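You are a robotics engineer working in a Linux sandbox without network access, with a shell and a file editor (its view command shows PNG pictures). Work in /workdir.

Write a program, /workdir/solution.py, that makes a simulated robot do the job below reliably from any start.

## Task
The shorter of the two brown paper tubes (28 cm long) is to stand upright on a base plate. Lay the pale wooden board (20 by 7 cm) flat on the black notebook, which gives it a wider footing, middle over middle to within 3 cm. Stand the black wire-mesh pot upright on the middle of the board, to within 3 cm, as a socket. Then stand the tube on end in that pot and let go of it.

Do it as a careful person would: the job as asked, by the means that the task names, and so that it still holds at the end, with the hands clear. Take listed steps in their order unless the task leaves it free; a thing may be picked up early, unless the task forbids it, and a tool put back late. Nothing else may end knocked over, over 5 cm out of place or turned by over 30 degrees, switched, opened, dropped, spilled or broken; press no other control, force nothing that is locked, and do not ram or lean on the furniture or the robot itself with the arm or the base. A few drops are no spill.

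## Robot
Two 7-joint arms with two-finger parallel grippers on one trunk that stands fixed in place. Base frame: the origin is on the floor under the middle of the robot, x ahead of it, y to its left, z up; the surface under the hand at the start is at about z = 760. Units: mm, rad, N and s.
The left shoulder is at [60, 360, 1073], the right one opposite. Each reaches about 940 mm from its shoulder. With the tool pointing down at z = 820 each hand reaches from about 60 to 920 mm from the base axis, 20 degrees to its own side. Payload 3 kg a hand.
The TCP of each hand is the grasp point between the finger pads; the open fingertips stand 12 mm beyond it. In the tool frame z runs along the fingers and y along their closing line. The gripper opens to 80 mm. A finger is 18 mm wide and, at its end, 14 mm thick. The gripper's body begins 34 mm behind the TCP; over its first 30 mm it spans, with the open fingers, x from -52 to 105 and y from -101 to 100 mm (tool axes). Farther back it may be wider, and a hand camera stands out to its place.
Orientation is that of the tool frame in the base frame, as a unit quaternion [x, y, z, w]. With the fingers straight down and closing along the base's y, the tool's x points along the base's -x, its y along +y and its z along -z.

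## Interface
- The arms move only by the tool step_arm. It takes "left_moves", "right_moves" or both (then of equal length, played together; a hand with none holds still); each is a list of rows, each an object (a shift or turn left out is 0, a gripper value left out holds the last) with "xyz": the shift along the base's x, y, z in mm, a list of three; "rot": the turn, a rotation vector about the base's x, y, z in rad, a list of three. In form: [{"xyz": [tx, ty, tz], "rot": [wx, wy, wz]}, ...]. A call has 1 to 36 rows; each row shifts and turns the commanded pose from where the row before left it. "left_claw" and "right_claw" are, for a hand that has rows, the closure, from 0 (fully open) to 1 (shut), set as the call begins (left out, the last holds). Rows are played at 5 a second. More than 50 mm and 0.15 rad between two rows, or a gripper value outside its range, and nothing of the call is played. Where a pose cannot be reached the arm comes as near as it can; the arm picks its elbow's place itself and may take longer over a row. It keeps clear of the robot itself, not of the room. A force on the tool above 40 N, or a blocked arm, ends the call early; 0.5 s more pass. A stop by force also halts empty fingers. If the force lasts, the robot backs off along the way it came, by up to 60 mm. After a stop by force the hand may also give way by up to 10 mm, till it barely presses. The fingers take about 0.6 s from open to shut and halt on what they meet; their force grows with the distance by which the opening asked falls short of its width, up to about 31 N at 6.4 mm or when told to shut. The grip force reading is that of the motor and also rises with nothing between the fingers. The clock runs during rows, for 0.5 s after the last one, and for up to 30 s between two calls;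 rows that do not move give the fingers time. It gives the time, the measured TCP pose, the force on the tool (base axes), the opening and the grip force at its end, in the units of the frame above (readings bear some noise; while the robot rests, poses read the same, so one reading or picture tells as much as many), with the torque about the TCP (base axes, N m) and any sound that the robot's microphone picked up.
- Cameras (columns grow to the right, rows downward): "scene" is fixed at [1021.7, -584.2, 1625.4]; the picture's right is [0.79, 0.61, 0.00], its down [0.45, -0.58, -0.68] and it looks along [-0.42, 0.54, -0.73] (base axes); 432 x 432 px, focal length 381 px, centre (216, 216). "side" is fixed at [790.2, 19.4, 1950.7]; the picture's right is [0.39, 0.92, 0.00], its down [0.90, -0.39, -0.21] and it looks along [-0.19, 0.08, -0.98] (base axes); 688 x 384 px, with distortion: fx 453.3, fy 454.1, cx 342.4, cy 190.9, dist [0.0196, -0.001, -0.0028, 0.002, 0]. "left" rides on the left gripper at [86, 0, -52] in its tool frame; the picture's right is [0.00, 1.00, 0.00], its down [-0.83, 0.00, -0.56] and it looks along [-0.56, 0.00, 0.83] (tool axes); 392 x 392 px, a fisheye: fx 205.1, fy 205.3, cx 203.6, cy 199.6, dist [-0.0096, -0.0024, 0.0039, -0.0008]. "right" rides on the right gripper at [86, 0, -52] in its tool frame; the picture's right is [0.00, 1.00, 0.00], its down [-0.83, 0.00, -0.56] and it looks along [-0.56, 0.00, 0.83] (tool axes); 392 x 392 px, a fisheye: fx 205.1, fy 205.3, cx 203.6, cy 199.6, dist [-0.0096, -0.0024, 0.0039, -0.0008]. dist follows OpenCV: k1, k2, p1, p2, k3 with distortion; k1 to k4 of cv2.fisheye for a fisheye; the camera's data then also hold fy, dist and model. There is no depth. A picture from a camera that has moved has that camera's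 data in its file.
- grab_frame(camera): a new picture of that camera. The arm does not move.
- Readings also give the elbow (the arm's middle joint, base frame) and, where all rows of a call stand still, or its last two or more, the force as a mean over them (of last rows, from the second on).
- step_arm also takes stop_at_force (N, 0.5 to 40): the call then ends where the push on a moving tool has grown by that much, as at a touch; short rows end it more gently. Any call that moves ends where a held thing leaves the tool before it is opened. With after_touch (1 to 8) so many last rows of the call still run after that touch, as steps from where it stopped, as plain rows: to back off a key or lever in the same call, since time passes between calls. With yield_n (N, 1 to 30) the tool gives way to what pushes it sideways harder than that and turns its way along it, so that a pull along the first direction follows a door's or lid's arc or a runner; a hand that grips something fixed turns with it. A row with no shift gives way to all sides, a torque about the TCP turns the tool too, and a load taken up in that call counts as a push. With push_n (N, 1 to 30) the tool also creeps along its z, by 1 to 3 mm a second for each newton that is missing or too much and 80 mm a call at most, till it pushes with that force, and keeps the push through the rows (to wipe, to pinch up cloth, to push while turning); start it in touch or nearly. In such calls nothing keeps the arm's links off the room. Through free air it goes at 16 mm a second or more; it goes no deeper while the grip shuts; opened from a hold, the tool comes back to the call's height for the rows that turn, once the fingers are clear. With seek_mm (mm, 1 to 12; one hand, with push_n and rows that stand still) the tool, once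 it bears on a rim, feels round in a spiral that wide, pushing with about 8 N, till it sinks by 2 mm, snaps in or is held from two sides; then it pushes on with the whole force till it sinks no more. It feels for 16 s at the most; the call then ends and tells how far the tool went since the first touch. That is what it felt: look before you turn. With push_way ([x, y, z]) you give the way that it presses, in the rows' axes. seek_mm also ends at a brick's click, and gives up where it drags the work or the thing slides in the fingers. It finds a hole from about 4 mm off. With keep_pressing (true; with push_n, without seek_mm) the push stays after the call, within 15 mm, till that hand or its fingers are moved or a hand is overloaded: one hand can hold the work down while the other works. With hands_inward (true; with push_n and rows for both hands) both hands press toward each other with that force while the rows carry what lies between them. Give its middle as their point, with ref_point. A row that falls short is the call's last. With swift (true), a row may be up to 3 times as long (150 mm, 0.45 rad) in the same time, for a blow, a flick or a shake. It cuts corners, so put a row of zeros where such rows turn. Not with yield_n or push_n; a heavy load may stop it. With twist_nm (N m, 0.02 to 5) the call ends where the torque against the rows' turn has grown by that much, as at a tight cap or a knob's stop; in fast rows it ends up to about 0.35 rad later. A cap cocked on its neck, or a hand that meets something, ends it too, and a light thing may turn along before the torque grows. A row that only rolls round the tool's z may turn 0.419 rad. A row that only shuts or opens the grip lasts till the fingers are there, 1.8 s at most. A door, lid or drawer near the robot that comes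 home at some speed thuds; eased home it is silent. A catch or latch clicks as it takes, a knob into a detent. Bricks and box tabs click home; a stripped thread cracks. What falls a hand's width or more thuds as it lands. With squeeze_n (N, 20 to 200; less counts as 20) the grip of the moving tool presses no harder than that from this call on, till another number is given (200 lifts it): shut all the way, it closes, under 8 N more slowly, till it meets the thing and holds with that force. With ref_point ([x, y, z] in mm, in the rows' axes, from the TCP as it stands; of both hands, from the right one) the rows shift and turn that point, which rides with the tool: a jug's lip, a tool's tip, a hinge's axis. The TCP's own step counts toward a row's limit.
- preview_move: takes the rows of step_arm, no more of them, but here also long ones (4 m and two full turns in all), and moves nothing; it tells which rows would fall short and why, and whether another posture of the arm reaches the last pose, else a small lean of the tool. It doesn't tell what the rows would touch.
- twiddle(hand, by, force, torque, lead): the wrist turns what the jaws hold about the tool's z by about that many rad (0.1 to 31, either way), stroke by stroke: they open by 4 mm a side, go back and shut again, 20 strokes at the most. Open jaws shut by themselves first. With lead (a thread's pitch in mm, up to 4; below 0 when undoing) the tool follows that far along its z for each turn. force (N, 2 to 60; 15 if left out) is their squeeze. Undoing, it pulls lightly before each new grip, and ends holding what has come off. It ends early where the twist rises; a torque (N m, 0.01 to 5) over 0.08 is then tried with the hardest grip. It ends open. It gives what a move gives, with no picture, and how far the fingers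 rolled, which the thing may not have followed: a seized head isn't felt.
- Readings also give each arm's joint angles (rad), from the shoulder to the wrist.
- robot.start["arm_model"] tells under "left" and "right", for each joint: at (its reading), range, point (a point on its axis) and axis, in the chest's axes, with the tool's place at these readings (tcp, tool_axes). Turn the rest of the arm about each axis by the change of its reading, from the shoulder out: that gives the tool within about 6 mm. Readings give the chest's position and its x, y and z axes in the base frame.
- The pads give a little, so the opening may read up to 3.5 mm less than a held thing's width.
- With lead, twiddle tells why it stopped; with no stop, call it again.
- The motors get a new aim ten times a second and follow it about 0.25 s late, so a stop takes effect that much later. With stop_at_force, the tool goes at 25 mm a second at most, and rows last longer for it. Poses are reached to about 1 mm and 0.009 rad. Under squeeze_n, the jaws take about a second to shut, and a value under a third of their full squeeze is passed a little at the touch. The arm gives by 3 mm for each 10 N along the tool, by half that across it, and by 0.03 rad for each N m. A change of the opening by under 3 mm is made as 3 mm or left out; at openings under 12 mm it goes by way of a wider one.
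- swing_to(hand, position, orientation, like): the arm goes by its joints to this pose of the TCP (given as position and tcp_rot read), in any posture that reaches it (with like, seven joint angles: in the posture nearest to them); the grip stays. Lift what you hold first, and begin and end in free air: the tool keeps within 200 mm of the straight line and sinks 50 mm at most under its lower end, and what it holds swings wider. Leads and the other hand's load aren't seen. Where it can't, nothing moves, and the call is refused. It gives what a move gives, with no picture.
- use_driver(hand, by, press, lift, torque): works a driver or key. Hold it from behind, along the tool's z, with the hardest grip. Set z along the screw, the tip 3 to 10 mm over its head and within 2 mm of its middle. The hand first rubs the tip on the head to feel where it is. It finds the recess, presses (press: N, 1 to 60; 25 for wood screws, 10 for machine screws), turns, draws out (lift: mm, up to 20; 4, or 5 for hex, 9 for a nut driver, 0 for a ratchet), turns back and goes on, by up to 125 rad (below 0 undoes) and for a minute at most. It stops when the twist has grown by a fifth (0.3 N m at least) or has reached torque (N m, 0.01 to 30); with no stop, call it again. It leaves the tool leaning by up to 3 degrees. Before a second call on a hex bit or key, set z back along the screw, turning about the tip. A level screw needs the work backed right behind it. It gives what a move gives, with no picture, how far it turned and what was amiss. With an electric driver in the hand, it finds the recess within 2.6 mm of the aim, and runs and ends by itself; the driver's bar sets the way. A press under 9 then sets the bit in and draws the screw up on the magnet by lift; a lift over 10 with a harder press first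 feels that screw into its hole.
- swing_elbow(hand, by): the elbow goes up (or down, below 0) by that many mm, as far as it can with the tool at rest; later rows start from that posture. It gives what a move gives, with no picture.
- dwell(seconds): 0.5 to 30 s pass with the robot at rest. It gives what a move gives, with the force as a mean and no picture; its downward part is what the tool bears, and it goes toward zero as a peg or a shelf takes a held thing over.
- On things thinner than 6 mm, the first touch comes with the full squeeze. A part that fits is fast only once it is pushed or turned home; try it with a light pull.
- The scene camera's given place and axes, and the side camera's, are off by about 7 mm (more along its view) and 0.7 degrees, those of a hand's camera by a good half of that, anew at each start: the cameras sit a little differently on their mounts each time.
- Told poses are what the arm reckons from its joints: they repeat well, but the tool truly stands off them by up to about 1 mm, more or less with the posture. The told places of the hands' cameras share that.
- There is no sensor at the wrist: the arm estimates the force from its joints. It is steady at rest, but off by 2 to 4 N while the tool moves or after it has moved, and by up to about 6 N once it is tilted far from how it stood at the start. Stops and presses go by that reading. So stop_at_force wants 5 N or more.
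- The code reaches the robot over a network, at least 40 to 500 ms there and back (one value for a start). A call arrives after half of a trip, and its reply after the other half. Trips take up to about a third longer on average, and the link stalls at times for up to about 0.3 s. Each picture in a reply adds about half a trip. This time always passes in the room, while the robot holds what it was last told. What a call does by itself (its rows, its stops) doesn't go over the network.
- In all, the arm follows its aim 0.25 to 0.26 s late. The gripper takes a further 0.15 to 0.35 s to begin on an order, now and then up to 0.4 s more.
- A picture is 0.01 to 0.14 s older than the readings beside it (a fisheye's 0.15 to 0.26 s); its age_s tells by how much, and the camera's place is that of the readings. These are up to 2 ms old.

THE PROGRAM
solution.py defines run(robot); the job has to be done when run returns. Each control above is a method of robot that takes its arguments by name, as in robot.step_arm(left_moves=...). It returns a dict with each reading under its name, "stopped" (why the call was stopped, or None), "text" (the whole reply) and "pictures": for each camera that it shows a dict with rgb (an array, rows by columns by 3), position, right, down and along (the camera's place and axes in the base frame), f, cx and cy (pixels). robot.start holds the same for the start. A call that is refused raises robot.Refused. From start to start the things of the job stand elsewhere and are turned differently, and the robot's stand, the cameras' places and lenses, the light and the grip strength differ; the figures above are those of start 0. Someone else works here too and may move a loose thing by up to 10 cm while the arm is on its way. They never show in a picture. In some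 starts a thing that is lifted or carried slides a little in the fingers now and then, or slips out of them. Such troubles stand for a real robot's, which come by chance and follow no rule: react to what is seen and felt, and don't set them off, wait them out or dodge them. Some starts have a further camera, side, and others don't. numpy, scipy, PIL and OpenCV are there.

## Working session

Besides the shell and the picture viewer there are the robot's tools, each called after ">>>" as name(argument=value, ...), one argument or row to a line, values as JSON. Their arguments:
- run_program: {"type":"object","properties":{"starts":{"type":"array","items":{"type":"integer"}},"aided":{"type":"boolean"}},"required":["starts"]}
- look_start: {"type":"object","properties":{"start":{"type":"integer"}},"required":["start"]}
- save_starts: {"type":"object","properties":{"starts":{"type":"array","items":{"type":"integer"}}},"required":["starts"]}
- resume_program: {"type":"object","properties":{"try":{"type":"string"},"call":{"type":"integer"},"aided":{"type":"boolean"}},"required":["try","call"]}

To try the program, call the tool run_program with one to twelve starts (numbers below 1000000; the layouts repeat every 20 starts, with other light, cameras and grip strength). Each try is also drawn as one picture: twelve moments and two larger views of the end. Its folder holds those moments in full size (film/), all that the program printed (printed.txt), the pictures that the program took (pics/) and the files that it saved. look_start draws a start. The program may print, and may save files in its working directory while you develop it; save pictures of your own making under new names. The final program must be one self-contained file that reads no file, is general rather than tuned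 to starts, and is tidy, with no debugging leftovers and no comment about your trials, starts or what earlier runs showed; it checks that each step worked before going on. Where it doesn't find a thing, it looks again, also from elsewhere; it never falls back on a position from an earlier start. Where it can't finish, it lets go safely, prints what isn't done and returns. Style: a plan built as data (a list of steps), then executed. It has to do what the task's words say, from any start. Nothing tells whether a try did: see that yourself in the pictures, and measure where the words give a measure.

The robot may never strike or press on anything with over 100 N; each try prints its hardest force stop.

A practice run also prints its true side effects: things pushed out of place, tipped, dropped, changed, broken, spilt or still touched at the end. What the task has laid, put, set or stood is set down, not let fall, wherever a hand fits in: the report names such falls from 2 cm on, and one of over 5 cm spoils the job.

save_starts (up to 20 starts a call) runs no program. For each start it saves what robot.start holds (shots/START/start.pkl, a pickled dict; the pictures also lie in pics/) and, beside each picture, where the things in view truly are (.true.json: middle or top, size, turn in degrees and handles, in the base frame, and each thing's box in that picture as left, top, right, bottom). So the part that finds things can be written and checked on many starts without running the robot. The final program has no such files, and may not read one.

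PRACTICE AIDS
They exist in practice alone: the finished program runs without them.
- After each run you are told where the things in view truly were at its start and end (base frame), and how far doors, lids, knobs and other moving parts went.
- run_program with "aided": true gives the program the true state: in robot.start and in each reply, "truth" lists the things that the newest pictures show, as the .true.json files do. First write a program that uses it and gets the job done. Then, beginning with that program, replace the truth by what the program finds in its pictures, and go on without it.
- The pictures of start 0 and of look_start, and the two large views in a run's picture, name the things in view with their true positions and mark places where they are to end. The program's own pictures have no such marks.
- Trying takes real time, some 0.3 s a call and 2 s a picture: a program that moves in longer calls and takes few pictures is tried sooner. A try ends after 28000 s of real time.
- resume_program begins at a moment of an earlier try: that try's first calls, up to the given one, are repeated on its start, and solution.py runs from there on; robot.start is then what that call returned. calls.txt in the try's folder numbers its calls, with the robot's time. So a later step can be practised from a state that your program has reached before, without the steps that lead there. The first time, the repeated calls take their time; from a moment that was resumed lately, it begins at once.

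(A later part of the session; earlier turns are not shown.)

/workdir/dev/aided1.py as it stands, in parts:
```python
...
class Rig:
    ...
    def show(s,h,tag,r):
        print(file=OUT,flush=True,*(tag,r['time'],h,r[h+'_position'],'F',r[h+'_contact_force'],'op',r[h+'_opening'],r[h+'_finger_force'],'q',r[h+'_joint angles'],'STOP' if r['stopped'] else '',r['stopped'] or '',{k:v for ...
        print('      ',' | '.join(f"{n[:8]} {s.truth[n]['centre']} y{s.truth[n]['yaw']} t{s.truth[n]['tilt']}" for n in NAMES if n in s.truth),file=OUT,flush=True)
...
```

>>> run_program(
  starts=[110,111,112,113,114,115,116,117,118,119,123,125],
)

```text
start 110: the program ran to its end; ended at 249 s after 117 calls; force stops 0; side effects: none; picture: runs/027_start110/film.png
truly, at the start (base frame, mm): scrap board middle [628.0, -359.0, 766.0], turned 90.0 degrees; notebook middle [651.0, -21.0, 766.0], turned 104.0 degrees; pen pot middle [713.0, 348.0, 809.0], turned -153.0 degrees; short kraft paper roll middle [790.0, 140.0, 788.0], turned -180.0 degrees
truly, at the end (base frame, mm): scrap board middle [649.0, -17.0, 779.0], turned 14.0 degrees; notebook middle [651.0, -21.0, 766.0], turned 104.0 degrees; pen pot middle [648.0, -17.0, 834.0], turned -166.0 degrees; short kraft paper roll middle [643.0, -17.0, 930.0], turned -156.0 degrees; glue stick cap middle [935.0, -400.0, 842.0], turned -70.0 degrees; bone folder middle [855.0, -365.0, 763.0], turned 96.0 degrees; glue nozzle cap middle [975.0, -280.0, 896.0], turned -110.0 degrees; spare slat middle [855.0, 420.0, 762.0], turned 91.0 degrees; glue stick middle [935.0, -400.0, 804.0], turned -70.0 degrees; stapler arm middle [885.0, -129.0, 801.0], turned to -0.0 degrees (shut 0.0, open 9.0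); white glue bottle middle [975.0, -280.0, 823.0], turned -110.0 degrees; spring clamp arm middle [917.0, -520.0, 773.0], turned to -0.0 degrees (shut 0.0, open 36.0); pencil middle [690.0, 660.0, 764.0], turned 110.0 degrees; stapler middle [885.0, -130.0, 776.0], turned 98.0 degrees
truly, parts that move: stapler arm turns from 0 (shut) to 9 (open) degrees: -0 at the start, -0 to -0 on the way, -0 at the end; spring clamp arm turns from 0 (shut) to 36 (open) degrees: -0 at the start, -0 to -0 on the way, -0 at the end; spring clamp arm turns from 0 (shut) to 36 (open) degrees: -0 at the start, -0 to -0 on the way, -0 at the end; spring clamp arm turns from 0 (shut) to 36 (open) degrees: -0 at the start, -0 to -0 on the way, -0 at the end; binder clip handle turns from 0 (shut) to 42 (open) degrees: -0 at the start, -0 to -0 on the way, -0 at the end; binder clip handle turns from 0 (shut) to 42 (open) degrees: -0 at the start, -0 to -0 on the way, -0 at the end; left glasses arm turns from 0 (shut) to 72 (open) degrees: 0 at the start, 0 to 0 on the way, 0 at the end; binder clip handle turns from 0 (shut) to 42 (open) degrees: -0 at the start, -0 to -0 on the way, -0 at the end
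Next: lay the board flat on the middle of the notebook.
Next: stand the pot upright on the middle of the board.
Setback: the pot is not where it was seen before.
Next: stand the pot upright on the middle of the board.
Next: stand the tube on end in the pot.
Done.

start 111: the program ran to its end; ended at 205 s after 99 calls; force stops 0; side effects: none; picture: runs/027_start111/film.png
truly, at the start (base frame, mm): scrap board middle [659.0, -455.0, 766.0], turned 90.0 degrees; notebook middle [742.0, -102.0, 766.0], turned 103.0 degrees; pen pot middle [835.0, 429.0, 809.0], turned 140.0 degrees; short kraft paper roll middle [833.0, 166.0, 788.0], turned 3.0 degrees
truly, at the end (base frame, mm): scrap board middle [742.0, -101.0, 779.0], turned -168.0 degrees; notebook middle [742.0, -102.0, 766.0], turned 103.0 degrees; pen pot middle [742.0, -100.0, 834.0], turned 129.0 degrees; short kraft paper roll middle [747.0, -105.0, 931.0], turned -27.0 degrees; bone folder middle [905.0, -365.0, 763.0], turned 96.0 degrees; glue stick cap middle [985.0, -400.0, 842.0], turned -70.0 degrees; spare slat middle [905.0, 420.0, 762.0], turned 91.0 degrees; glue nozzle cap middle [1025.0, -280.0, 896.0], turned -110.0 degrees; glue stick middle [985.0, -400.0, 804.0], turned -70.0 degrees
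truly, parts that move: stapler arm turns from 0 (shut) to 9 (open) degrees: -0 at the start, -0 to -0 on the way, -0 at the end; binder clip handle turns from 0 (shut) to 42 (open) degrees: -0 at the start, -0 to -0 on the way, -0 at the end; spring clamp arm turns from 0 (shut) to 36 (open) degrees: -0 at the start, -0 to -0 on the way, -0 at the end; spring clamp arm turns from 0 (shut) to 36 (open) degrees: -0 at the start, -0 to -0 on the way, -0 at the end; binder clip handle turns from 0 (shut) to 42 (open) degrees: -0 at the start, -0 to -0 on the way, -0 at the end; binder clip handle turns from 0 (shut) to 42 (open) degrees: -0 at the start, -0 to -0 on the way, -0 at the end; spring clamp arm turns from 0 (shut) to 36 (open) degrees: -0 at the start, -0 to -0 on the way, -0 at the end; left glasses arm turns from 0 (shut) to 72 (open) degrees: 0 at the start, 0 to 0 on the way, 0 at the end
Next: lay the board flat on the middle of the notebook.
Next: stand the pot upright on the middle of the board.
Next: stand the tube on end in the pot.
Done.

start 112: the program ran to its end; ended at 209 s after 112 calls; force stops 0; side effects: none; picture: runs/027_start112/film.png
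truly, at the start (base frame, mm): scrap board middle [692.0, -329.0, 766.0], turned 90.0 degrees; notebook middle [618.0, 16.0, 766.0], turned 161.0 degrees; pen pot middle [700.0, 436.0, 809.0], turned -125.0 degrees; short kraft paper roll middle [740.0, 190.0, 788.0], turned -180.0 degrees
truly, at the end (base frame, mm): scrap board middle [614.0, 16.0, 779.0], turned 72.0 degrees; notebook middle [618.0, 16.0, 766.0], turned 161.0 degrees; pen pot middle [614.0, 15.0, 834.0], turned -129.0 degrees; short kraft paper roll middle [614.0, 19.0, 930.0], turned -154.0 degrees; glue stick cap middle [885.0, -350.0, 842.0], turned -70.0 degrees; glue nozzle cap middle [925.0, -230.0, 896.0], turned -110.0 degrees; bone folder middle [805.0, -315.0, 763.0], turned 96.0 degrees; glue stick middle [885.0, -350.0, 804.0], turned -70.0 degrees; spare slat middle [805.0, 470.0, 762.0], turned 91.0 degrees; spring clamp arm middle [867.0, -470.0, 773.0], turned to -0.0 degrees (shut 0.0, open 36.0); white glue bottle middle [925.0, -230.0, 823.0], turned -110.0 degrees; spring clamp middle [864.0, -501.0, 773.0], turned 2.0 degrees; stapler arm middle [835.0, -78.0, 801.0], turned to -0.0 degrees (shut 0.0, open 9.0); bamboo skewer middle [924.0, 460.0, 761.0], turned 90.0 degrees; spring clamp arm middle [841.0, -589.0, 773.0], turned to -0.0 degrees (shut 0.0, open 36.0); bamboo skewer middle [939.0, 441.0, 761.0], turned 89.0 degrees
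truly, parts that move: spring clamp arm turns from 0 (shut) to 36 (open) degrees: -0 at the start, -0 to -0 on the way, -0 at the end; stapler arm turns from 0 (shut) to 9 (open) degrees: -0 at the start, -0 to -0 on the way, -0 at the end; spring clamp arm turns from 0 (shut) to 36 (open) degrees: -0 at the start, -0 to -0 on the way, -0 at the end; binder clip handle turns from 0 (shut) to 42 (open) degrees: -0 at the start, -0 to -0 on the way, -0 at the end; binder clip handle turns from 0 (shut) to 42 (open) degrees: -0 at the start, -0 to -0 on the way, -0 at the end; left glasses arm turns from 0 (shut) to 72 (open) degrees: 0 at the start, 0 to 0 on the way, 0 at the end; binder clip handle turns from 0 (shut) to 42 (open) degrees: -0 at the start, -0 to -0 on the way, -0 at the end
Next: lay the board flat on the middle of the notebook.
Next: stand the pot upright on the middle of the board.
Next: stand the tube on end in the pot.
Done.

start 113: the program ran to its end; ended at 230 s after 119 calls; force stops 0; side effects: none; picture: runs/027_start113/film.png
truly, at the start (base frame, mm): scrap board middle [744.0, -286.0, 766.0], turned 90.0 degrees; notebook middle [731.0, -22.0, 766.0], turned -10.0 degrees; pen pot middle [627.0, 453.0, 809.0], turned -52.0 degrees; short kraft paper roll middle [698.0, 208.0, 788.0], turned -3.0 degrees
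truly, at the end (base frame, mm): scrap board middle [737.0, -20.0, 779.0], turned 80.0 degrees; notebook middle [731.0, -22.0, 766.0], turned -10.0 degrees; pen pot middle [736.0, -21.0, 834.0], turned -54.0 degrees; short kraft paper roll middle [736.0, -21.0, 931.0], turned 129.0 degrees; glue stick cap middle [935.0, -350.0, 842.0], turned -70.0 degrees; bone folder middle [855.0, -315.0, 763.0], turned 96.0 degrees; glue nozzle cap middle [975.0, -230.0, 896.0], turned -110.0 degrees; glue stick middle [935.0, -350.0, 804.0], turned -70.0 degrees; spare slat middle [855.0, 470.0, 762.0], turned 91.0 degrees; spring clamp arm middle [917.0, -470.0, 773.0], turned to -0.0 degrees (shut 0.0, open 36.0); white glue bottle middle [975.0, -230.0, 823.0], turned -110.0 degrees; spring clamp middle [914.0, -501.0, 773.0], turned 2.0 degrees; stapler arm middle [885.0, -78.0, 801.0], turned to -0.0 degrees (shut 0.0, open 9.0)
truly, parts that move: spring clamp arm turns from 0 (shut) to 36 (open) degrees: -0 at the start, -0 to -0 on the way, -0 at the end; stapler arm turns from 0 (shut) to 9 (open) degrees: -0 at the start, -0 to -0 on the way, -0 at the end; spring clamp arm turns from 0 (shut) to 36 (open) degrees: -0 at the start, -0 to -0 on the way, -0 at the end; spring clamp arm turns from 0 (shut) to 36 (open) degrees: -0 at the start, -0 to -0 on the way, -0 at the end; binder clip handle turns from 0 (shut) to 42 (open) degrees: -0 at the start, -0 to -0 on the way, -0 at the end; binder clip handle turns from 0 (shut) to 42 (open) degrees: -0 at the start, -0 to -0 on the way, -0 at the end; left glasses arm turns from 0 (shut) to 72 (open) degrees: 0 at the start, 0 to 0 on the way, 0 at the end
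Next: lay the board flat on the middle of the notebook.
Setback: the board slipped out of the fingers.
Next: lay the board flat on the middle of the notebook.
Next: stand the pot upright on the middle of the board.
Next: stand the tube on end in the pot.
Done.

start 114: the program ran to its end; ended at 177 s after 99 calls; force stops 0; side effects: none; picture: runs/027_start114/film.png
truly, at the start (base frame, mm): scrap board middle [665.0, -320.0, 766.0], turned 90.0 degrees; notebook middle [730.0, -28.0, 766.0], turned 110.0 degrees; pen pot middle [747.0, 473.0, 809.0], turned -59.0 degrees; short kraft paper roll middle [771.0, 167.0, 788.0], turned 172.0 degrees
truly, at the end (base frame, mm): scrap board middle [730.0, -27.0, 779.0], turned 21.0 degrees; notebook middle [730.0, -28.0, 766.0], turned 111.0 degrees; pen pot middle [728.0, -26.0, 834.0], turned -51.0 degrees; short kraft paper roll middle [728.0, -23.0, 930.0], turned -131.0 degrees; bone folder middle [905.0, -315.0, 763.0], turned 96.0 degrees; glue stick cap middle [985.0, -350.0, 842.0], turned -70.0 degrees; spare slat middle [905.0, 470.0, 762.0], turned 91.0 degrees; glue nozzle cap middle [1025.0, -230.0, 896.0], turned -110.0 degrees; glue stick middle [985.0, -350.0, 804.0], turned -70.0 degrees
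truly, parts that move: spring clamp arm turns from 0 (shut) to 36 (open) degrees: -0 at the start, -0 to -0 on the way, -0 at the end; spring clamp arm turns from 0 (shut) to 36 (open) degrees: -0 at the start, -0 to -0 on the way, -0 at the end; stapler arm turns from 0 (shut) to 9 (open) degrees: -0 at the start, -0 to -0 on the way, -0 at the end; binder clip handle turns from 0 (shut) to 42 (open) degrees: -0 at the start, -0 to -0 on the way, -0 at the end; binder clip handle turns from 0 (shut) to 42 (open) degrees: -0 at the start, -0 to -0 on the way, -0 at the end
Next: lay the board flat on the middle of the notebook.
Next: stand the pot upright on the middle of the board.
Next: stand the tube on end in the pot.
Done.

start 115: the program ran to its end; ended at 244 s after 146 calls; force stops 0; side effects: none; picture: runs/027_start115/film.png
truly, at the start (base frame, mm): scrap board middle [727.0, -351.0, 766.0], turned 90.0 degrees; notebook middle [666.0, -95.0, 766.0], turned -82.0 degrees; pen pot middle [693.0, 387.0, 809.0], turned -119.0 degrees; short kraft paper roll middle [741.0, 140.0, 788.0], turned -140.0 degrees
truly, at the end (base frame, mm): scrap board middle [666.0, -96.0, 779.0], turned 8.0 degrees; notebook middle [666.0, -95.0, 766.0], turned -82.0 degrees; pen pot middle [664.0, -97.0, 834.0], turned -112.0 degrees; short kraft paper roll middle [662.0, -101.0, 930.0], turned -146.0 degrees; glue stick cap middle [935.0, -350.0, 842.0], turned -70.0 degrees; bone folder middle [855.0, -315.0, 763.0], turned 96.0 degrees; glue nozzle cap middle [975.0, -230.0, 896.0], turned -110.0 degrees; glue stick middle [935.0, -350.0, 804.0], turned -70.0 degrees; spare slat middle [855.0, 470.0, 762.0], turned 91.0 degrees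; spring clamp arm middle [917.0, -470.0, 773.0], turned to -0.0 degrees (shut 0.0, open 36.0); white glue bottle middle [975.0, -230.0, 823.0], turned -110.0 degrees; spring clamp middle [914.0, -501.0, 773.0], turned 2.0 degrees; stapler arm middle [885.0, -78.0, 801.0], turned to -0.0 degrees (shut 0.0, open 9.0)
truly, parts that move: spring clamp arm turns from 0 (shut) to 36 (open) degrees: -0 at the start, -0 to -0 on the way, -0 at the end; stapler arm turns from 0 (shut) to 9 (open) degrees: -0 at the start, -0 to -0 on the way, -0 at the end; spring clamp arm turns from 0 (shut) to 36 (open) degrees: -0 at the start, -0 to -0 on the way, -0 at the end; spring clamp arm turns from 0 (shut) to 36 (open) degrees: -0 at the start, -0 to -0 on the way, -0 at the end; binder clip handle turns from 0 (shut) to 42 (open) degrees: -0 at the start, -0 to -0 on the way, -0 at the end; binder clip handle turns from 0 (shut) to 42 (open) degrees: -0 at the start, -0 to -0 on the way, -0 at the end; binder clip handle turns from 0 (shut) to 42 (open) degrees: -0 at the start, -0 to -0 on the way, -0 at the end; left glasses arm turns from 0 (shut) to 72 (open) degrees: 0 at the start, 0 to 0 on the way, 0 at the end
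Next: lay the board flat on the middle of the notebook.
Setback: the board slipped out of the fingers.
Next: lay the board flat on the middle of the notebook.
Setback: the board slipped out of the fingers.
Next: lay the board flat on the middle of the notebook.
Next: stand the pot upright on the middle of the board.
Next: stand the tube on end in the pot.
Done.

start 116: the program ran to its end; ended at 287 s after 162 calls; force stops 0; side effects: none; picture: runs/027_start116/film.png
truly, at the start (base frame, mm): scrap board middle [542.0, -319.0, 766.0], turned 90.0 degrees; notebook middle [623.0, 21.0, 766.0], turned 71.0 degrees; pen pot middle [679.0, 378.0, 809.0], turned -33.0 degrees; short kraft paper roll middle [740.0, 190.0, 788.0], turned -180.0 degrees
truly, at the end (base frame, mm): scrap board middle [621.0, 20.0, 779.0], turned 160.0 degrees; notebook middle [623.0, 21.0, 766.0], turned 71.0 degrees; pen pot middle [618.0, 21.0, 834.0], turned -50.0 degrees; short kraft paper roll middle [615.0, 17.0, 930.0], turned -148.0 degrees; glue stick cap middle [885.0, -350.0, 842.0], turned -70.0 degrees; glue nozzle cap middle [925.0, -230.0, 896.0], turned -110.0 degrees; bone folder middle [805.0, -315.0, 763.0], turned 96.0 degrees; glue stick middle [885.0, -350.0, 804.0], turned -70.0 degrees; spare slat middle [805.0, 470.0, 762.0], turned 91.0 degrees; spring clamp arm middle [867.0, -470.0, 773.0], turned to -0.0 degrees (shut 0.0, open 36.0); white glue bottle middle [925.0, -230.0, 823.0], turned -110.0 degrees; spring clamp middle [864.0, -501.0, 773.0], turned 2.0 degrees; stapler arm middle [835.0, -79.0, 801.0], turned to -0.0 degrees (shut 0.0, open 9.0); bamboo skewer middle [924.0, 459.0, 761.0], turned 90.0 degrees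; spring clamp arm middle [841.0, -589.0, 773.0], turned to -0.0 degrees (shut 0.0, open 36.0); bamboo skewer middle [939.0, 441.0, 761.0], turned 89.0 degrees
truly, parts that move: spring clamp arm turns from 0 (shut) to 36 (open) degrees: -0 at the start, -0 to -0 on the way, -0 at the end; stapler arm turns from 0 (shut) to 9 (open) degrees: -0 at the start, -0 to -0 on the way, -0 at the end; spring clamp arm turns from 0 (shut) to 36 (open) degrees: -0 at the start, -0 to -0 on the way, -0 at the end; binder clip handle turns from 0 (shut) to 42 (open) degrees: -0 at the start, -0 to -0 on the way, -0 at the end; binder clip handle turns from 0 (shut) to 42 (open) degrees: -0 at the start, -0 to -0 on the way, -0 at the end; binder clip handle turns from 0 (shut) to 42 (open) degrees: -0 at the start, -0 to -0 on the way, -0 at the end; left glasses arm turns from 0 (shut) to 72 (open) degrees: 0 at the start, 0 to 0 on the way, 0 at the end; spring clamp arm turns from 0 (shut) to 36 (open) degrees: -0 at the start, -0 to -0 on the way, -0 at the end
Next: lay the board flat on the middle of the notebook.
Next: stand the pot upright on the middle of the board.
Next: stand the tube on end in the pot.
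Setback: the pot is no longer in its place.
Next: stand the pot upright on the middle of the board.
Next: stand the tube on end in the pot.
Done.

start 117: the program ran to its end; ended at 172 s after 99 calls; force stops 0; side effects: none; picture: runs/027_start117/film.png
truly, at the start (base frame, mm): scrap board middle [615.0, -298.0, 766.0], turned 90.0 degrees; notebook middle [608.0, -19.0, 766.0], turned 59.0 degrees; pen pot middle [646.0, 371.0, 809.0], turned 118.0 degrees; short kraft paper roll middle [718.0, 232.0, 788.0], turned -16.0 degrees; spare slat middle [805.0, 470.0, 762.0], turned 91.0 degrees; stapler arm middle [835.0, -79.0, 801.0], turned to -0.0 degrees (shut 0.0, open 9.0)
truly, at the end (base frame, mm): scrap board middle [605.0, -19.0, 779.0], turned 149.0 degrees; notebook middle [608.0, -19.0, 766.0], turned 59.0 degrees; pen pot middle [603.0, -18.0, 834.0], turned 111.0 degrees; short kraft paper roll middle [600.0, -21.0, 931.0], turned 7.0 degrees; glue stick cap middle [885.0, -350.0, 842.0], turned -70.0 degrees; glue nozzle cap middle [925.0, -230.0, 896.0], turned -110.0 degrees; bone folder middle [805.0, -315.0, 763.0], turned 96.0 degrees; glue stick middle [885.0, -350.0, 804.0], turned -70.0 degrees; spare slat middle [805.0, 470.0, 762.0], turned 91.0 degrees; spring clamp arm middle [867.0, -470.0, 773.0], turned to -0.0 degrees (shut 0.0, open 36.0); white glue bottle middle [925.0, -230.0, 823.0], turned -110.0 degrees; spring clamp middle [864.0, -501.0, 773.0], turned 2.0 degrees; stapler arm middle [835.0, -79.0, 801.0], turned to -0.0 degrees (shut 0.0, open 9.0); bamboo skewer middle [924.0, 459.0, 761.0], turned 90.0 degrees; spring clamp arm middle [841.0, -589.0, 773.0], turned to -0.0 degrees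 (shut 0.0, open 36.0); bamboo skewer middle [939.0, 441.0, 761.0], turned 89.0 degrees
truly, parts that move: stapler arm turns from 0 (shut) to 9 (open) degrees: -0 at the start, -0 to -0 on the way, -0 at the end; spring clamp arm turns from 0 (shut) to 36 (open) degrees: -0 at the start, -0 to -0 on the way, -0 at the end; spring clamp arm turns from 0 (shut) to 36 (open) degrees: -0 at the start, -0 to -0 on the way, -0 at the end; binder clip handle turns from 0 (shut) to 42 (open) degrees: -0 at the start, -0 to -0 on the way, -0 at the end; binder clip handle turns from 0 (shut) to 42 (open) degrees: -0 at the start, -0 to -0 on the way, -0 at the end; binder clip handle turns from 0 (shut) to 42 (open) degrees: -0 at the start, -0 to -0 on the way, -0 at the end
Next: lay the board flat on the middle of the notebook.
Next: stand the pot upright on the middle of the board.
Next: stand the tube on end in the pot.
Done.

start 118: the program ran to its end; ended at 215 s after 119 calls; force stops 0; side effects: none; picture: runs/027_start118/film.png
truly, at the start (base frame, mm): scrap board middle [688.0, -359.0, 766.0], turned 90.0 degrees; notebook middle [751.0, -93.0, 766.0], turned -4.0 degrees; pen pot middle [775.0, 392.0, 809.0], turned -156.0 degrees; short kraft paper roll middle [840.0, 140.0, 788.0], turned -180.0 degrees
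truly, at the end (base frame, mm): scrap board middle [753.0, -94.0, 779.0], turned 86.0 degrees; notebook middle [751.0, -93.0, 766.0], turned -4.0 degrees; pen pot middle [751.0, -94.0, 834.0], turned -158.0 degrees; short kraft paper roll middle [746.0, -96.0, 930.0], turned -124.0 degrees; bone folder middle [905.0, -365.0, 763.0], turned 96.0 degrees; glue stick cap middle [985.0, -400.0, 842.0], turned -70.0 degrees; spare slat middle [905.0, 420.0, 762.0], turned 91.0 degrees; glue nozzle cap middle [1025.0, -280.0, 896.0], turned -110.0 degrees; glue stick middle [985.0, -400.0, 804.0], turned -70.0 degrees
truly, parts that move: stapler arm turns from 0 (shut) to 9 (open) degrees: -0 at the start, -0 to -0 on the way, -0 at the end; spring clamp arm turns from 0 (shut) to 36 (open) degrees: -0 at the start, -0 to -0 on the way, -0 at the end; spring clamp arm turns from 0 (shut) to 36 (open) degrees: -0 at the start, -0 to -0 on the way, -0 at the end; binder clip handle turns from 0 (shut) to 42 (open) degrees: -0 at the start, -0 to -0 on the way, -0 at the end; binder clip handle turns from 0 (shut) to 42 (open) degrees: -0 at the start, -0 to -0 on the way, -0 at the end; spring clamp arm turns from 0 (shut) to 36 (open) degrees: -0 at the start, -0 to -0 on the way, -0 at the end; left glasses arm turns from 0 (shut) to 72 (open) degrees: 0 at the start, 0 to 0 on the way, 0 at the end; binder clip handle turns from 0 (shut) to 42 (open) degrees: -0 at the start, -0 to -0 on the way, -0 at the end
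Next: lay the board flat on the middle of the notebook.
Next: stand the pot upright on the middle of the board.
Next: stand the tube on end in the pot.
Done.

start 119: the program ran to its end; ended at 222 s after 119 calls; force stops 0; side effects: none; picture: runs/027_start119/film.png
truly, at the start (base frame, mm): scrap board middle [703.0, -348.0, 766.0], turned 90.0 degrees; notebook middle [639.0, 13.0, 766.0], turned -116.0 degrees; pen pot middle [676.0, 423.0, 809.0], turned 96.0 degrees; short kraft paper roll middle [740.0, 240.0, 788.0], turned -180.0 degrees; glue nozzle cap middle [925.0, -180.0, 896.0], turned -110.0 degrees; glue stick cap middle [885.0, -300.0, 842.0], turned -70.0 degrees; stapler arm middle [835.0, -28.0, 801.0], turned to -0.0 degrees (shut 0.0, open 9.0); bone folder middle [805.0, -265.0, 763.0], turned 96.0 degrees; white glue bottle middle [925.0, -180.0, 823.0], turned -110.0 degrees; glue stick middle [885.0, -300.0, 804.0], turned -70.0 degrees; stapler middle [835.0, -30.0, 776.0], turned 98.0 degrees; eraser middle [940.0, -80.0, 766.0], turned 120.0 degrees
truly, at the end (base frame, mm): scrap board middle [639.0, 11.0, 779.0], turned 154.0 degrees; notebook middle [639.0, 13.0, 766.0], turned -116.0 degrees; pen pot middle [635.0, 12.0, 834.0], turned 93.0 degrees; short kraft paper roll middle [634.0, 13.0, 930.0], turned -155.0 degrees; glue stick cap middle [885.0, -300.0, 842.0], turned -70.0 degrees; bone folder middle [805.0, -265.0, 763.0], turned 96.0 degrees; glue stick middle [885.0, -300.0, 804.0], turned -70.0 degrees; glue nozzle cap middle [925.0, -180.0, 896.0], turned -110.0 degrees; spring clamp arm middle [867.0, -420.0, 773.0], turned to -0.0 degrees (shut 0.0, open 36.0); spring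 clamp middle [864.0, -451.0, 773.0], turned 2.0 degrees; spare slat middle [805.0, 520.0, 762.0], turned 91.0 degrees; spring clamp arm middle [841.0, -539.0, 773.0], turned to -0.0 degrees (shut 0.0, open 36.0); white glue bottle middle [925.0, -180.0, 823.0], turned -110.0 degrees; spring clamp middle [839.0, -570.0, 773.0], turned 4.0 degrees
truly, parts that move: stapler arm turns from 0 (shut) to 9 (open) degrees: -0 at the start, -0 to -0 on the way, -0 at the end; spring clamp arm turns from 0 (shut) to 36 (open) degrees: -0 at the start, -0 to -0 on the way, -0 at the end; spring clamp arm turns from 0 (shut) to 36 (open) degrees: -0 at the start, -0 to -0 on the way, -0 at the end; binder clip handle turns from 0 (shut) to 42 (open) degrees: -0 at the start, -0 to -0 on the way, -0 at the end; spring clamp arm turns from 0 (shut) to 36 (open) degrees: -0 at the start, -0 to -0 on the way, -0 at the end; binder clip handle turns from 0 (shut) to 42 (open) degrees: -0 at the start, -0 to -0 on the way, -0 at the end; left glasses arm turns from 0 (shut) to 72 (open) degrees: 0 at the start, 0 to 0 on the way, 0 at the end; binder clip handle turns from 0 (shut) to 42 (open) degrees: -0 at the start, -0 to -0 on the way, -0 at the end
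Next: lay the board flat on the middle of the notebook.
Setback: the board slipped out of the fingers.
Next: lay the board flat on the middle of the notebook.
Next: stand the pot upright on the middle of the board.
Next: stand the tube on end in the pot.
Done.

start 123: the program ran to its end; ended at 226 s after 123 calls; force stops 0; side effects: none; picture: runs/027_start123/film.png
truly, at the start (base frame, mm): scrap board middle [841.0, -358.0, 766.0], turned 90.0 degrees; notebook middle [782.0, -9.0, 766.0], turned 170.0 degrees; pen pot middle [711.0, 455.0, 809.0], turned 100.0 degrees; short kraft paper roll middle [840.0, 190.0, 788.0], turned -180.0 degrees
truly, at the end (base frame, mm): scrap board middle [780.0, -9.0, 779.0], turned 81.0 degrees; notebook middle [782.0, -9.0, 766.0], turned 170.0 degrees; pen pot middle [780.0, -13.0, 834.0], turned 139.0 degrees; short kraft paper roll middle [777.0, -13.0, 930.0], turned -126.0 degrees; bone folder middle [905.0, -315.0, 763.0], turned 96.0 degrees; glue stick cap middle [985.0, -350.0, 842.0], turned -70.0 degrees; spare slat middle [905.0, 470.0, 762.0], turned 91.0 degrees; glue nozzle cap middle [1025.0, -230.0, 896.0], turned -110.0 degrees; glue stick middle [985.0, -350.0, 804.0], turned -70.0 degrees
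truly, parts that move: spring clamp arm turns from 0 (shut) to 36 (open) degrees: -0 at the start, -0 to -0 on the way, -0 at the end; spring clamp arm turns from 0 (shut) to 36 (open) degrees: -0 at the start, -0 to -0 on the way, -0 at the end; stapler arm turns from 0 (shut) to 9 (open) degrees: -0 at the start, -0 to -0 on the way, -0 at the end; binder clip handle turns from 0 (shut) to 42 (open) degrees: -0 at the start, -0 to -0 on the way, -0 at the end; binder clip handle turns from 0 (shut) to 42 (open) degrees: -0 at the start, -0 to -0 on the way, -0 at the end; left glasses arm turns from 0 (shut) to 72 (open) degrees: 0 at the start, 0 to 0 on the way, 0 at the end; binder clip handle turns from 0 (shut) to 42 (open) degrees: -0 at the start, -0 to -0 on the way, -0 at the end
Next: lay the board flat on the middle of the notebook.
Next: stand the pot upright on the middle of the board.
Setback: the pot is not where it was seen before.
Next: stand the pot upright on the middle of the board.
Next: stand the tube on end in the pot.
Done.

start 125: the program ran to its end; ended at 198 s after 99 calls; force stops 0; side effects: none; picture: runs/027_start125/film.png
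truly, at the start (base frame, mm): scrap board middle [701.0, -333.0, 766.0], turned 90.0 degrees; notebook middle [713.0, -5.0, 766.0], turned -176.0 degrees; pen pot middle [677.0, 364.0, 809.0], turned 85.0 degrees; short kraft paper roll middle [846.0, 339.0, 788.0], turned -88.0 degrees; bone folder middle [905.0, -315.0, 763.0], turned 96.0 degrees; glue stick cap middle [985.0, -350.0, 842.0], turned -70.0 degrees; glue nozzle cap middle [1025.0, -230.0, 896.0], turned -110.0 degrees; stapler arm middle [935.0, -79.0, 801.0], turned to -0.0 degrees (shut 0.0, open 9.0)
truly, at the end (base frame, mm): scrap board middle [711.0, -4.0, 779.0], turned 94.0 degrees; notebook middle [713.0, -5.0, 766.0], turned -176.0 degrees; pen pot middle [710.0, -4.0, 834.0], turned 89.0 degrees; short kraft paper roll middle [708.0, -4.0, 930.0], turned -153.0 degrees; bone folder middle [905.0, -315.0, 763.0], turned 96.0 degrees; glue stick cap middle [985.0, -350.0, 842.0], turned -70.0 degrees; spare slat middle [905.0, 470.0, 762.0], turned 91.0 degrees; glue nozzle cap middle [1025.0, -230.0, 896.0], turned -110.0 degrees; glue stick middle [985.0, -350.0, 804.0], turned -70.0 degrees
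truly, parts that move: stapler arm turns from 0 (shut) to 9 (open) degrees: -0 at the start, -0 to -0 on the way, -0 at the end; spring clamp arm turns from 0 (shut) to 36 (open) degrees: -0 at the start, -0 to -0 on the way, -0 at the end; spring clamp arm turns from 0 (shut) to 36 (open) degrees: -0 at the start, -0 to -0 on the way, -0 at the end; binder clip handle turns from 0 (shut) to 42 (open) degrees: -0 at the start, -0 to -0 on the way, -0 at the end; binder clip handle turns from 0 (shut) to 42 (open) degrees: -0 at the start, -0 to -0 on the way, -0 at the end; binder clip handle turns from 0 (shut) to 42 (open) degrees: -0 at the start, -0 to -0 on the way, -0 at the end
Next: lay the board flat on the middle of the notebook.
Next: stand the pot upright on the middle of the board.
Next: stand the tube on end in the pot.
Done.
```

```bash
cd /workdir && ls runs/027_start116/pics/*.png | sed 's/.*\///' | tr '\n' ' '; python3 - <<'EOF'
import cv2,glob,numpy as np
fs=sorted(glob.glob('/workdir/runs/027_start116/pics/*_right.png'))
fs=[f for f in fs if 84<=int(f.split('/')[-1][:3])][:6]
ims=[cv2.resize(cv2.imread(f),None,fx=1.3,fy=1.3,interpolation=cv2.INTER_CUBIC) for f in fs]
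for im,f in zip(ims,fs): cv2.putText(im,f.split('/')[-1],(5,20),0,0.7,(255,0,255),2)
cv2.imwrite('/tmp/show.png',np.vstack([np.hstack(ims[:3]),np.hstack(ims[3:])]))
EOF
cmp solution.py runs/027_start116/solution.py && echo same
```

```text
000_left.png 000_right.png 000_scene.png 000_side.png 003_left.png 005_right.png 006_left.png 007_right.png 008_left.png 010_right.png 018_right.png 020_right.png 027_left.png 028_right.png 031_left.png 032_right.png 040_left.png 041_right.png 046_left.png 047_right.png 055_left.png 058_left.png 064_right.png 065_left.png 069_right.png 070_left.png 078_left.png 079_right.png 083_left.png 084_right.png 092_left.png 094_left.png 101_right.png 104_right.png 108_right.png 111_right.png 122_left.png 123_right.png 131_right.png 133_right.png 139_left.png 140_right.png 143_left.png 144_right.png 151_left.png 152_right.png 156_left.png 157_right.png 164_left.png 167_left.png 173_right.png 176_right.png 184_left.png 185_right.png 189_left.png 190_right.png same
```

View /tmp/show.png

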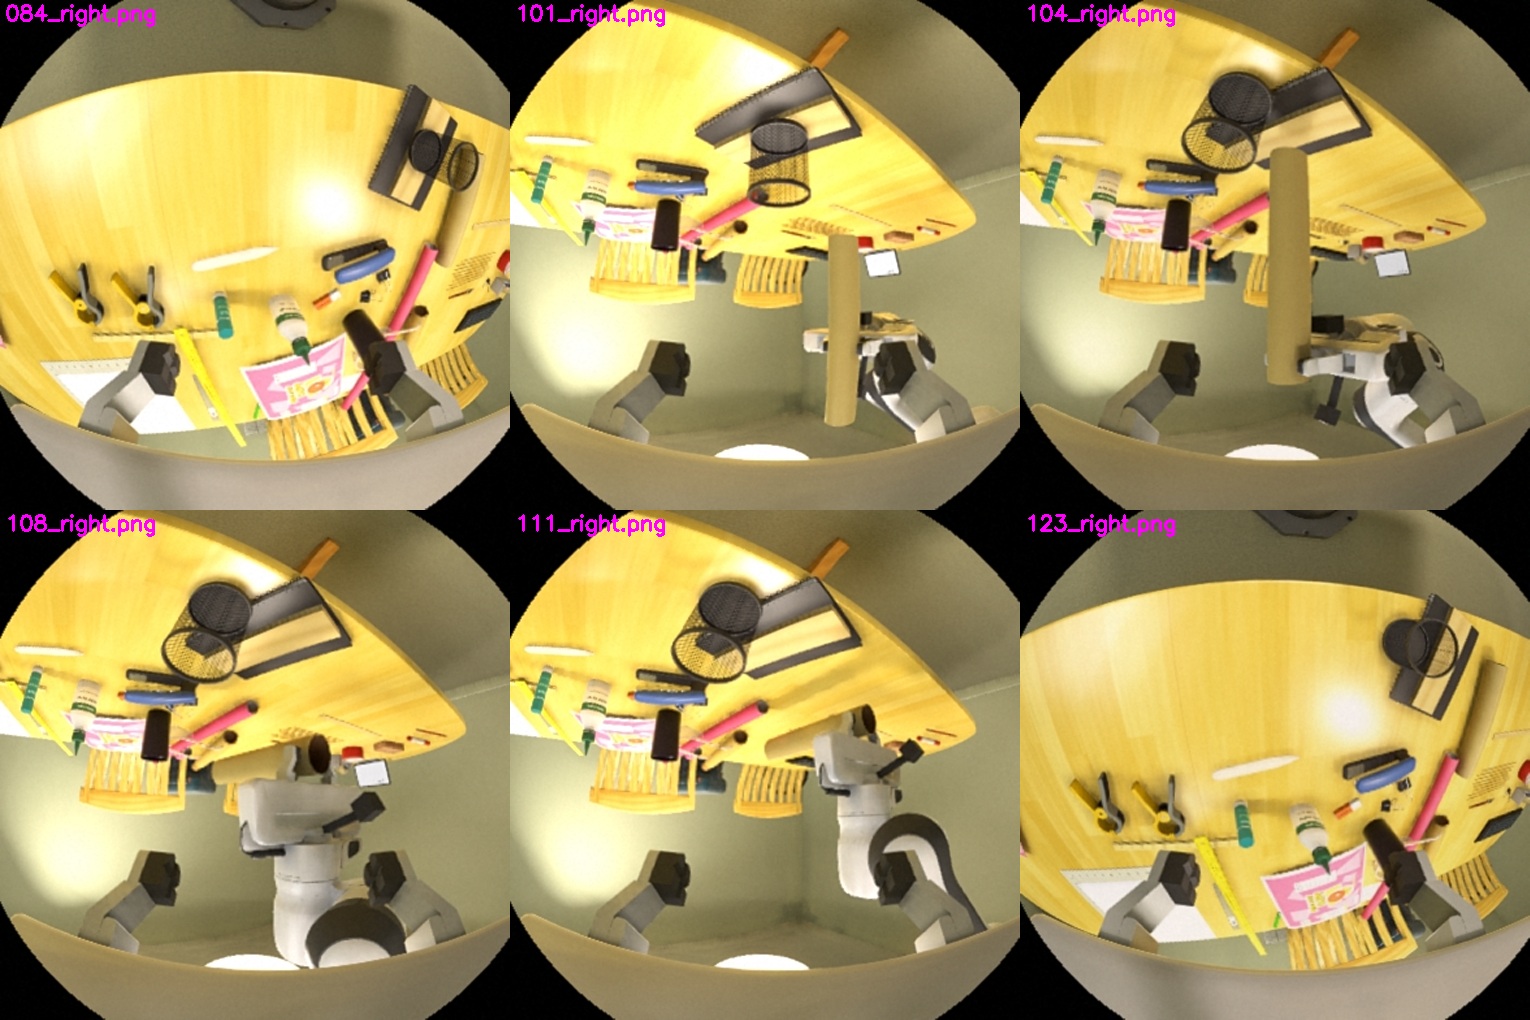

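View /workdir/runs/027_start116/film.png

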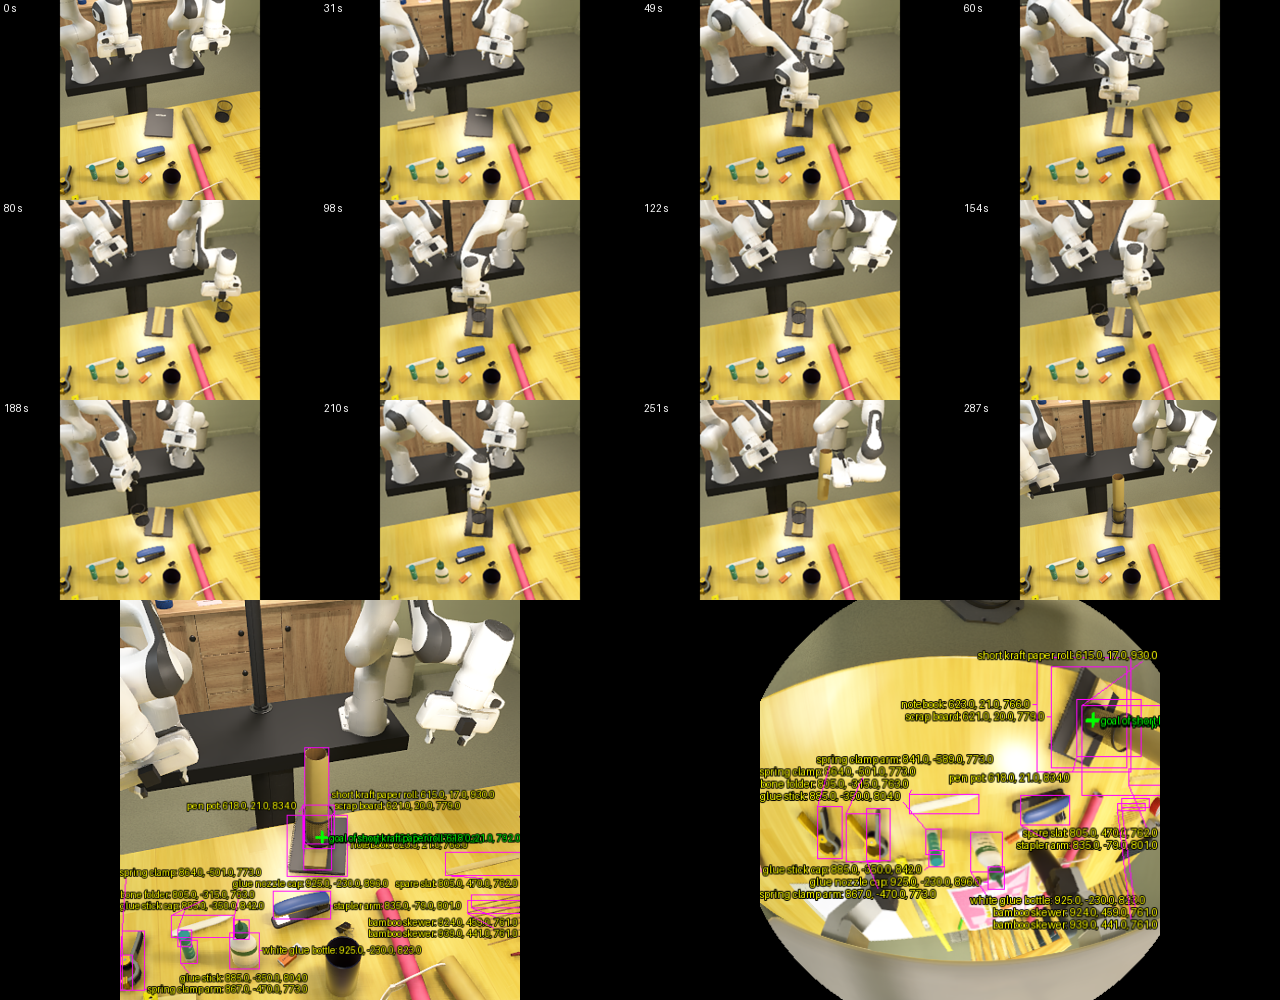

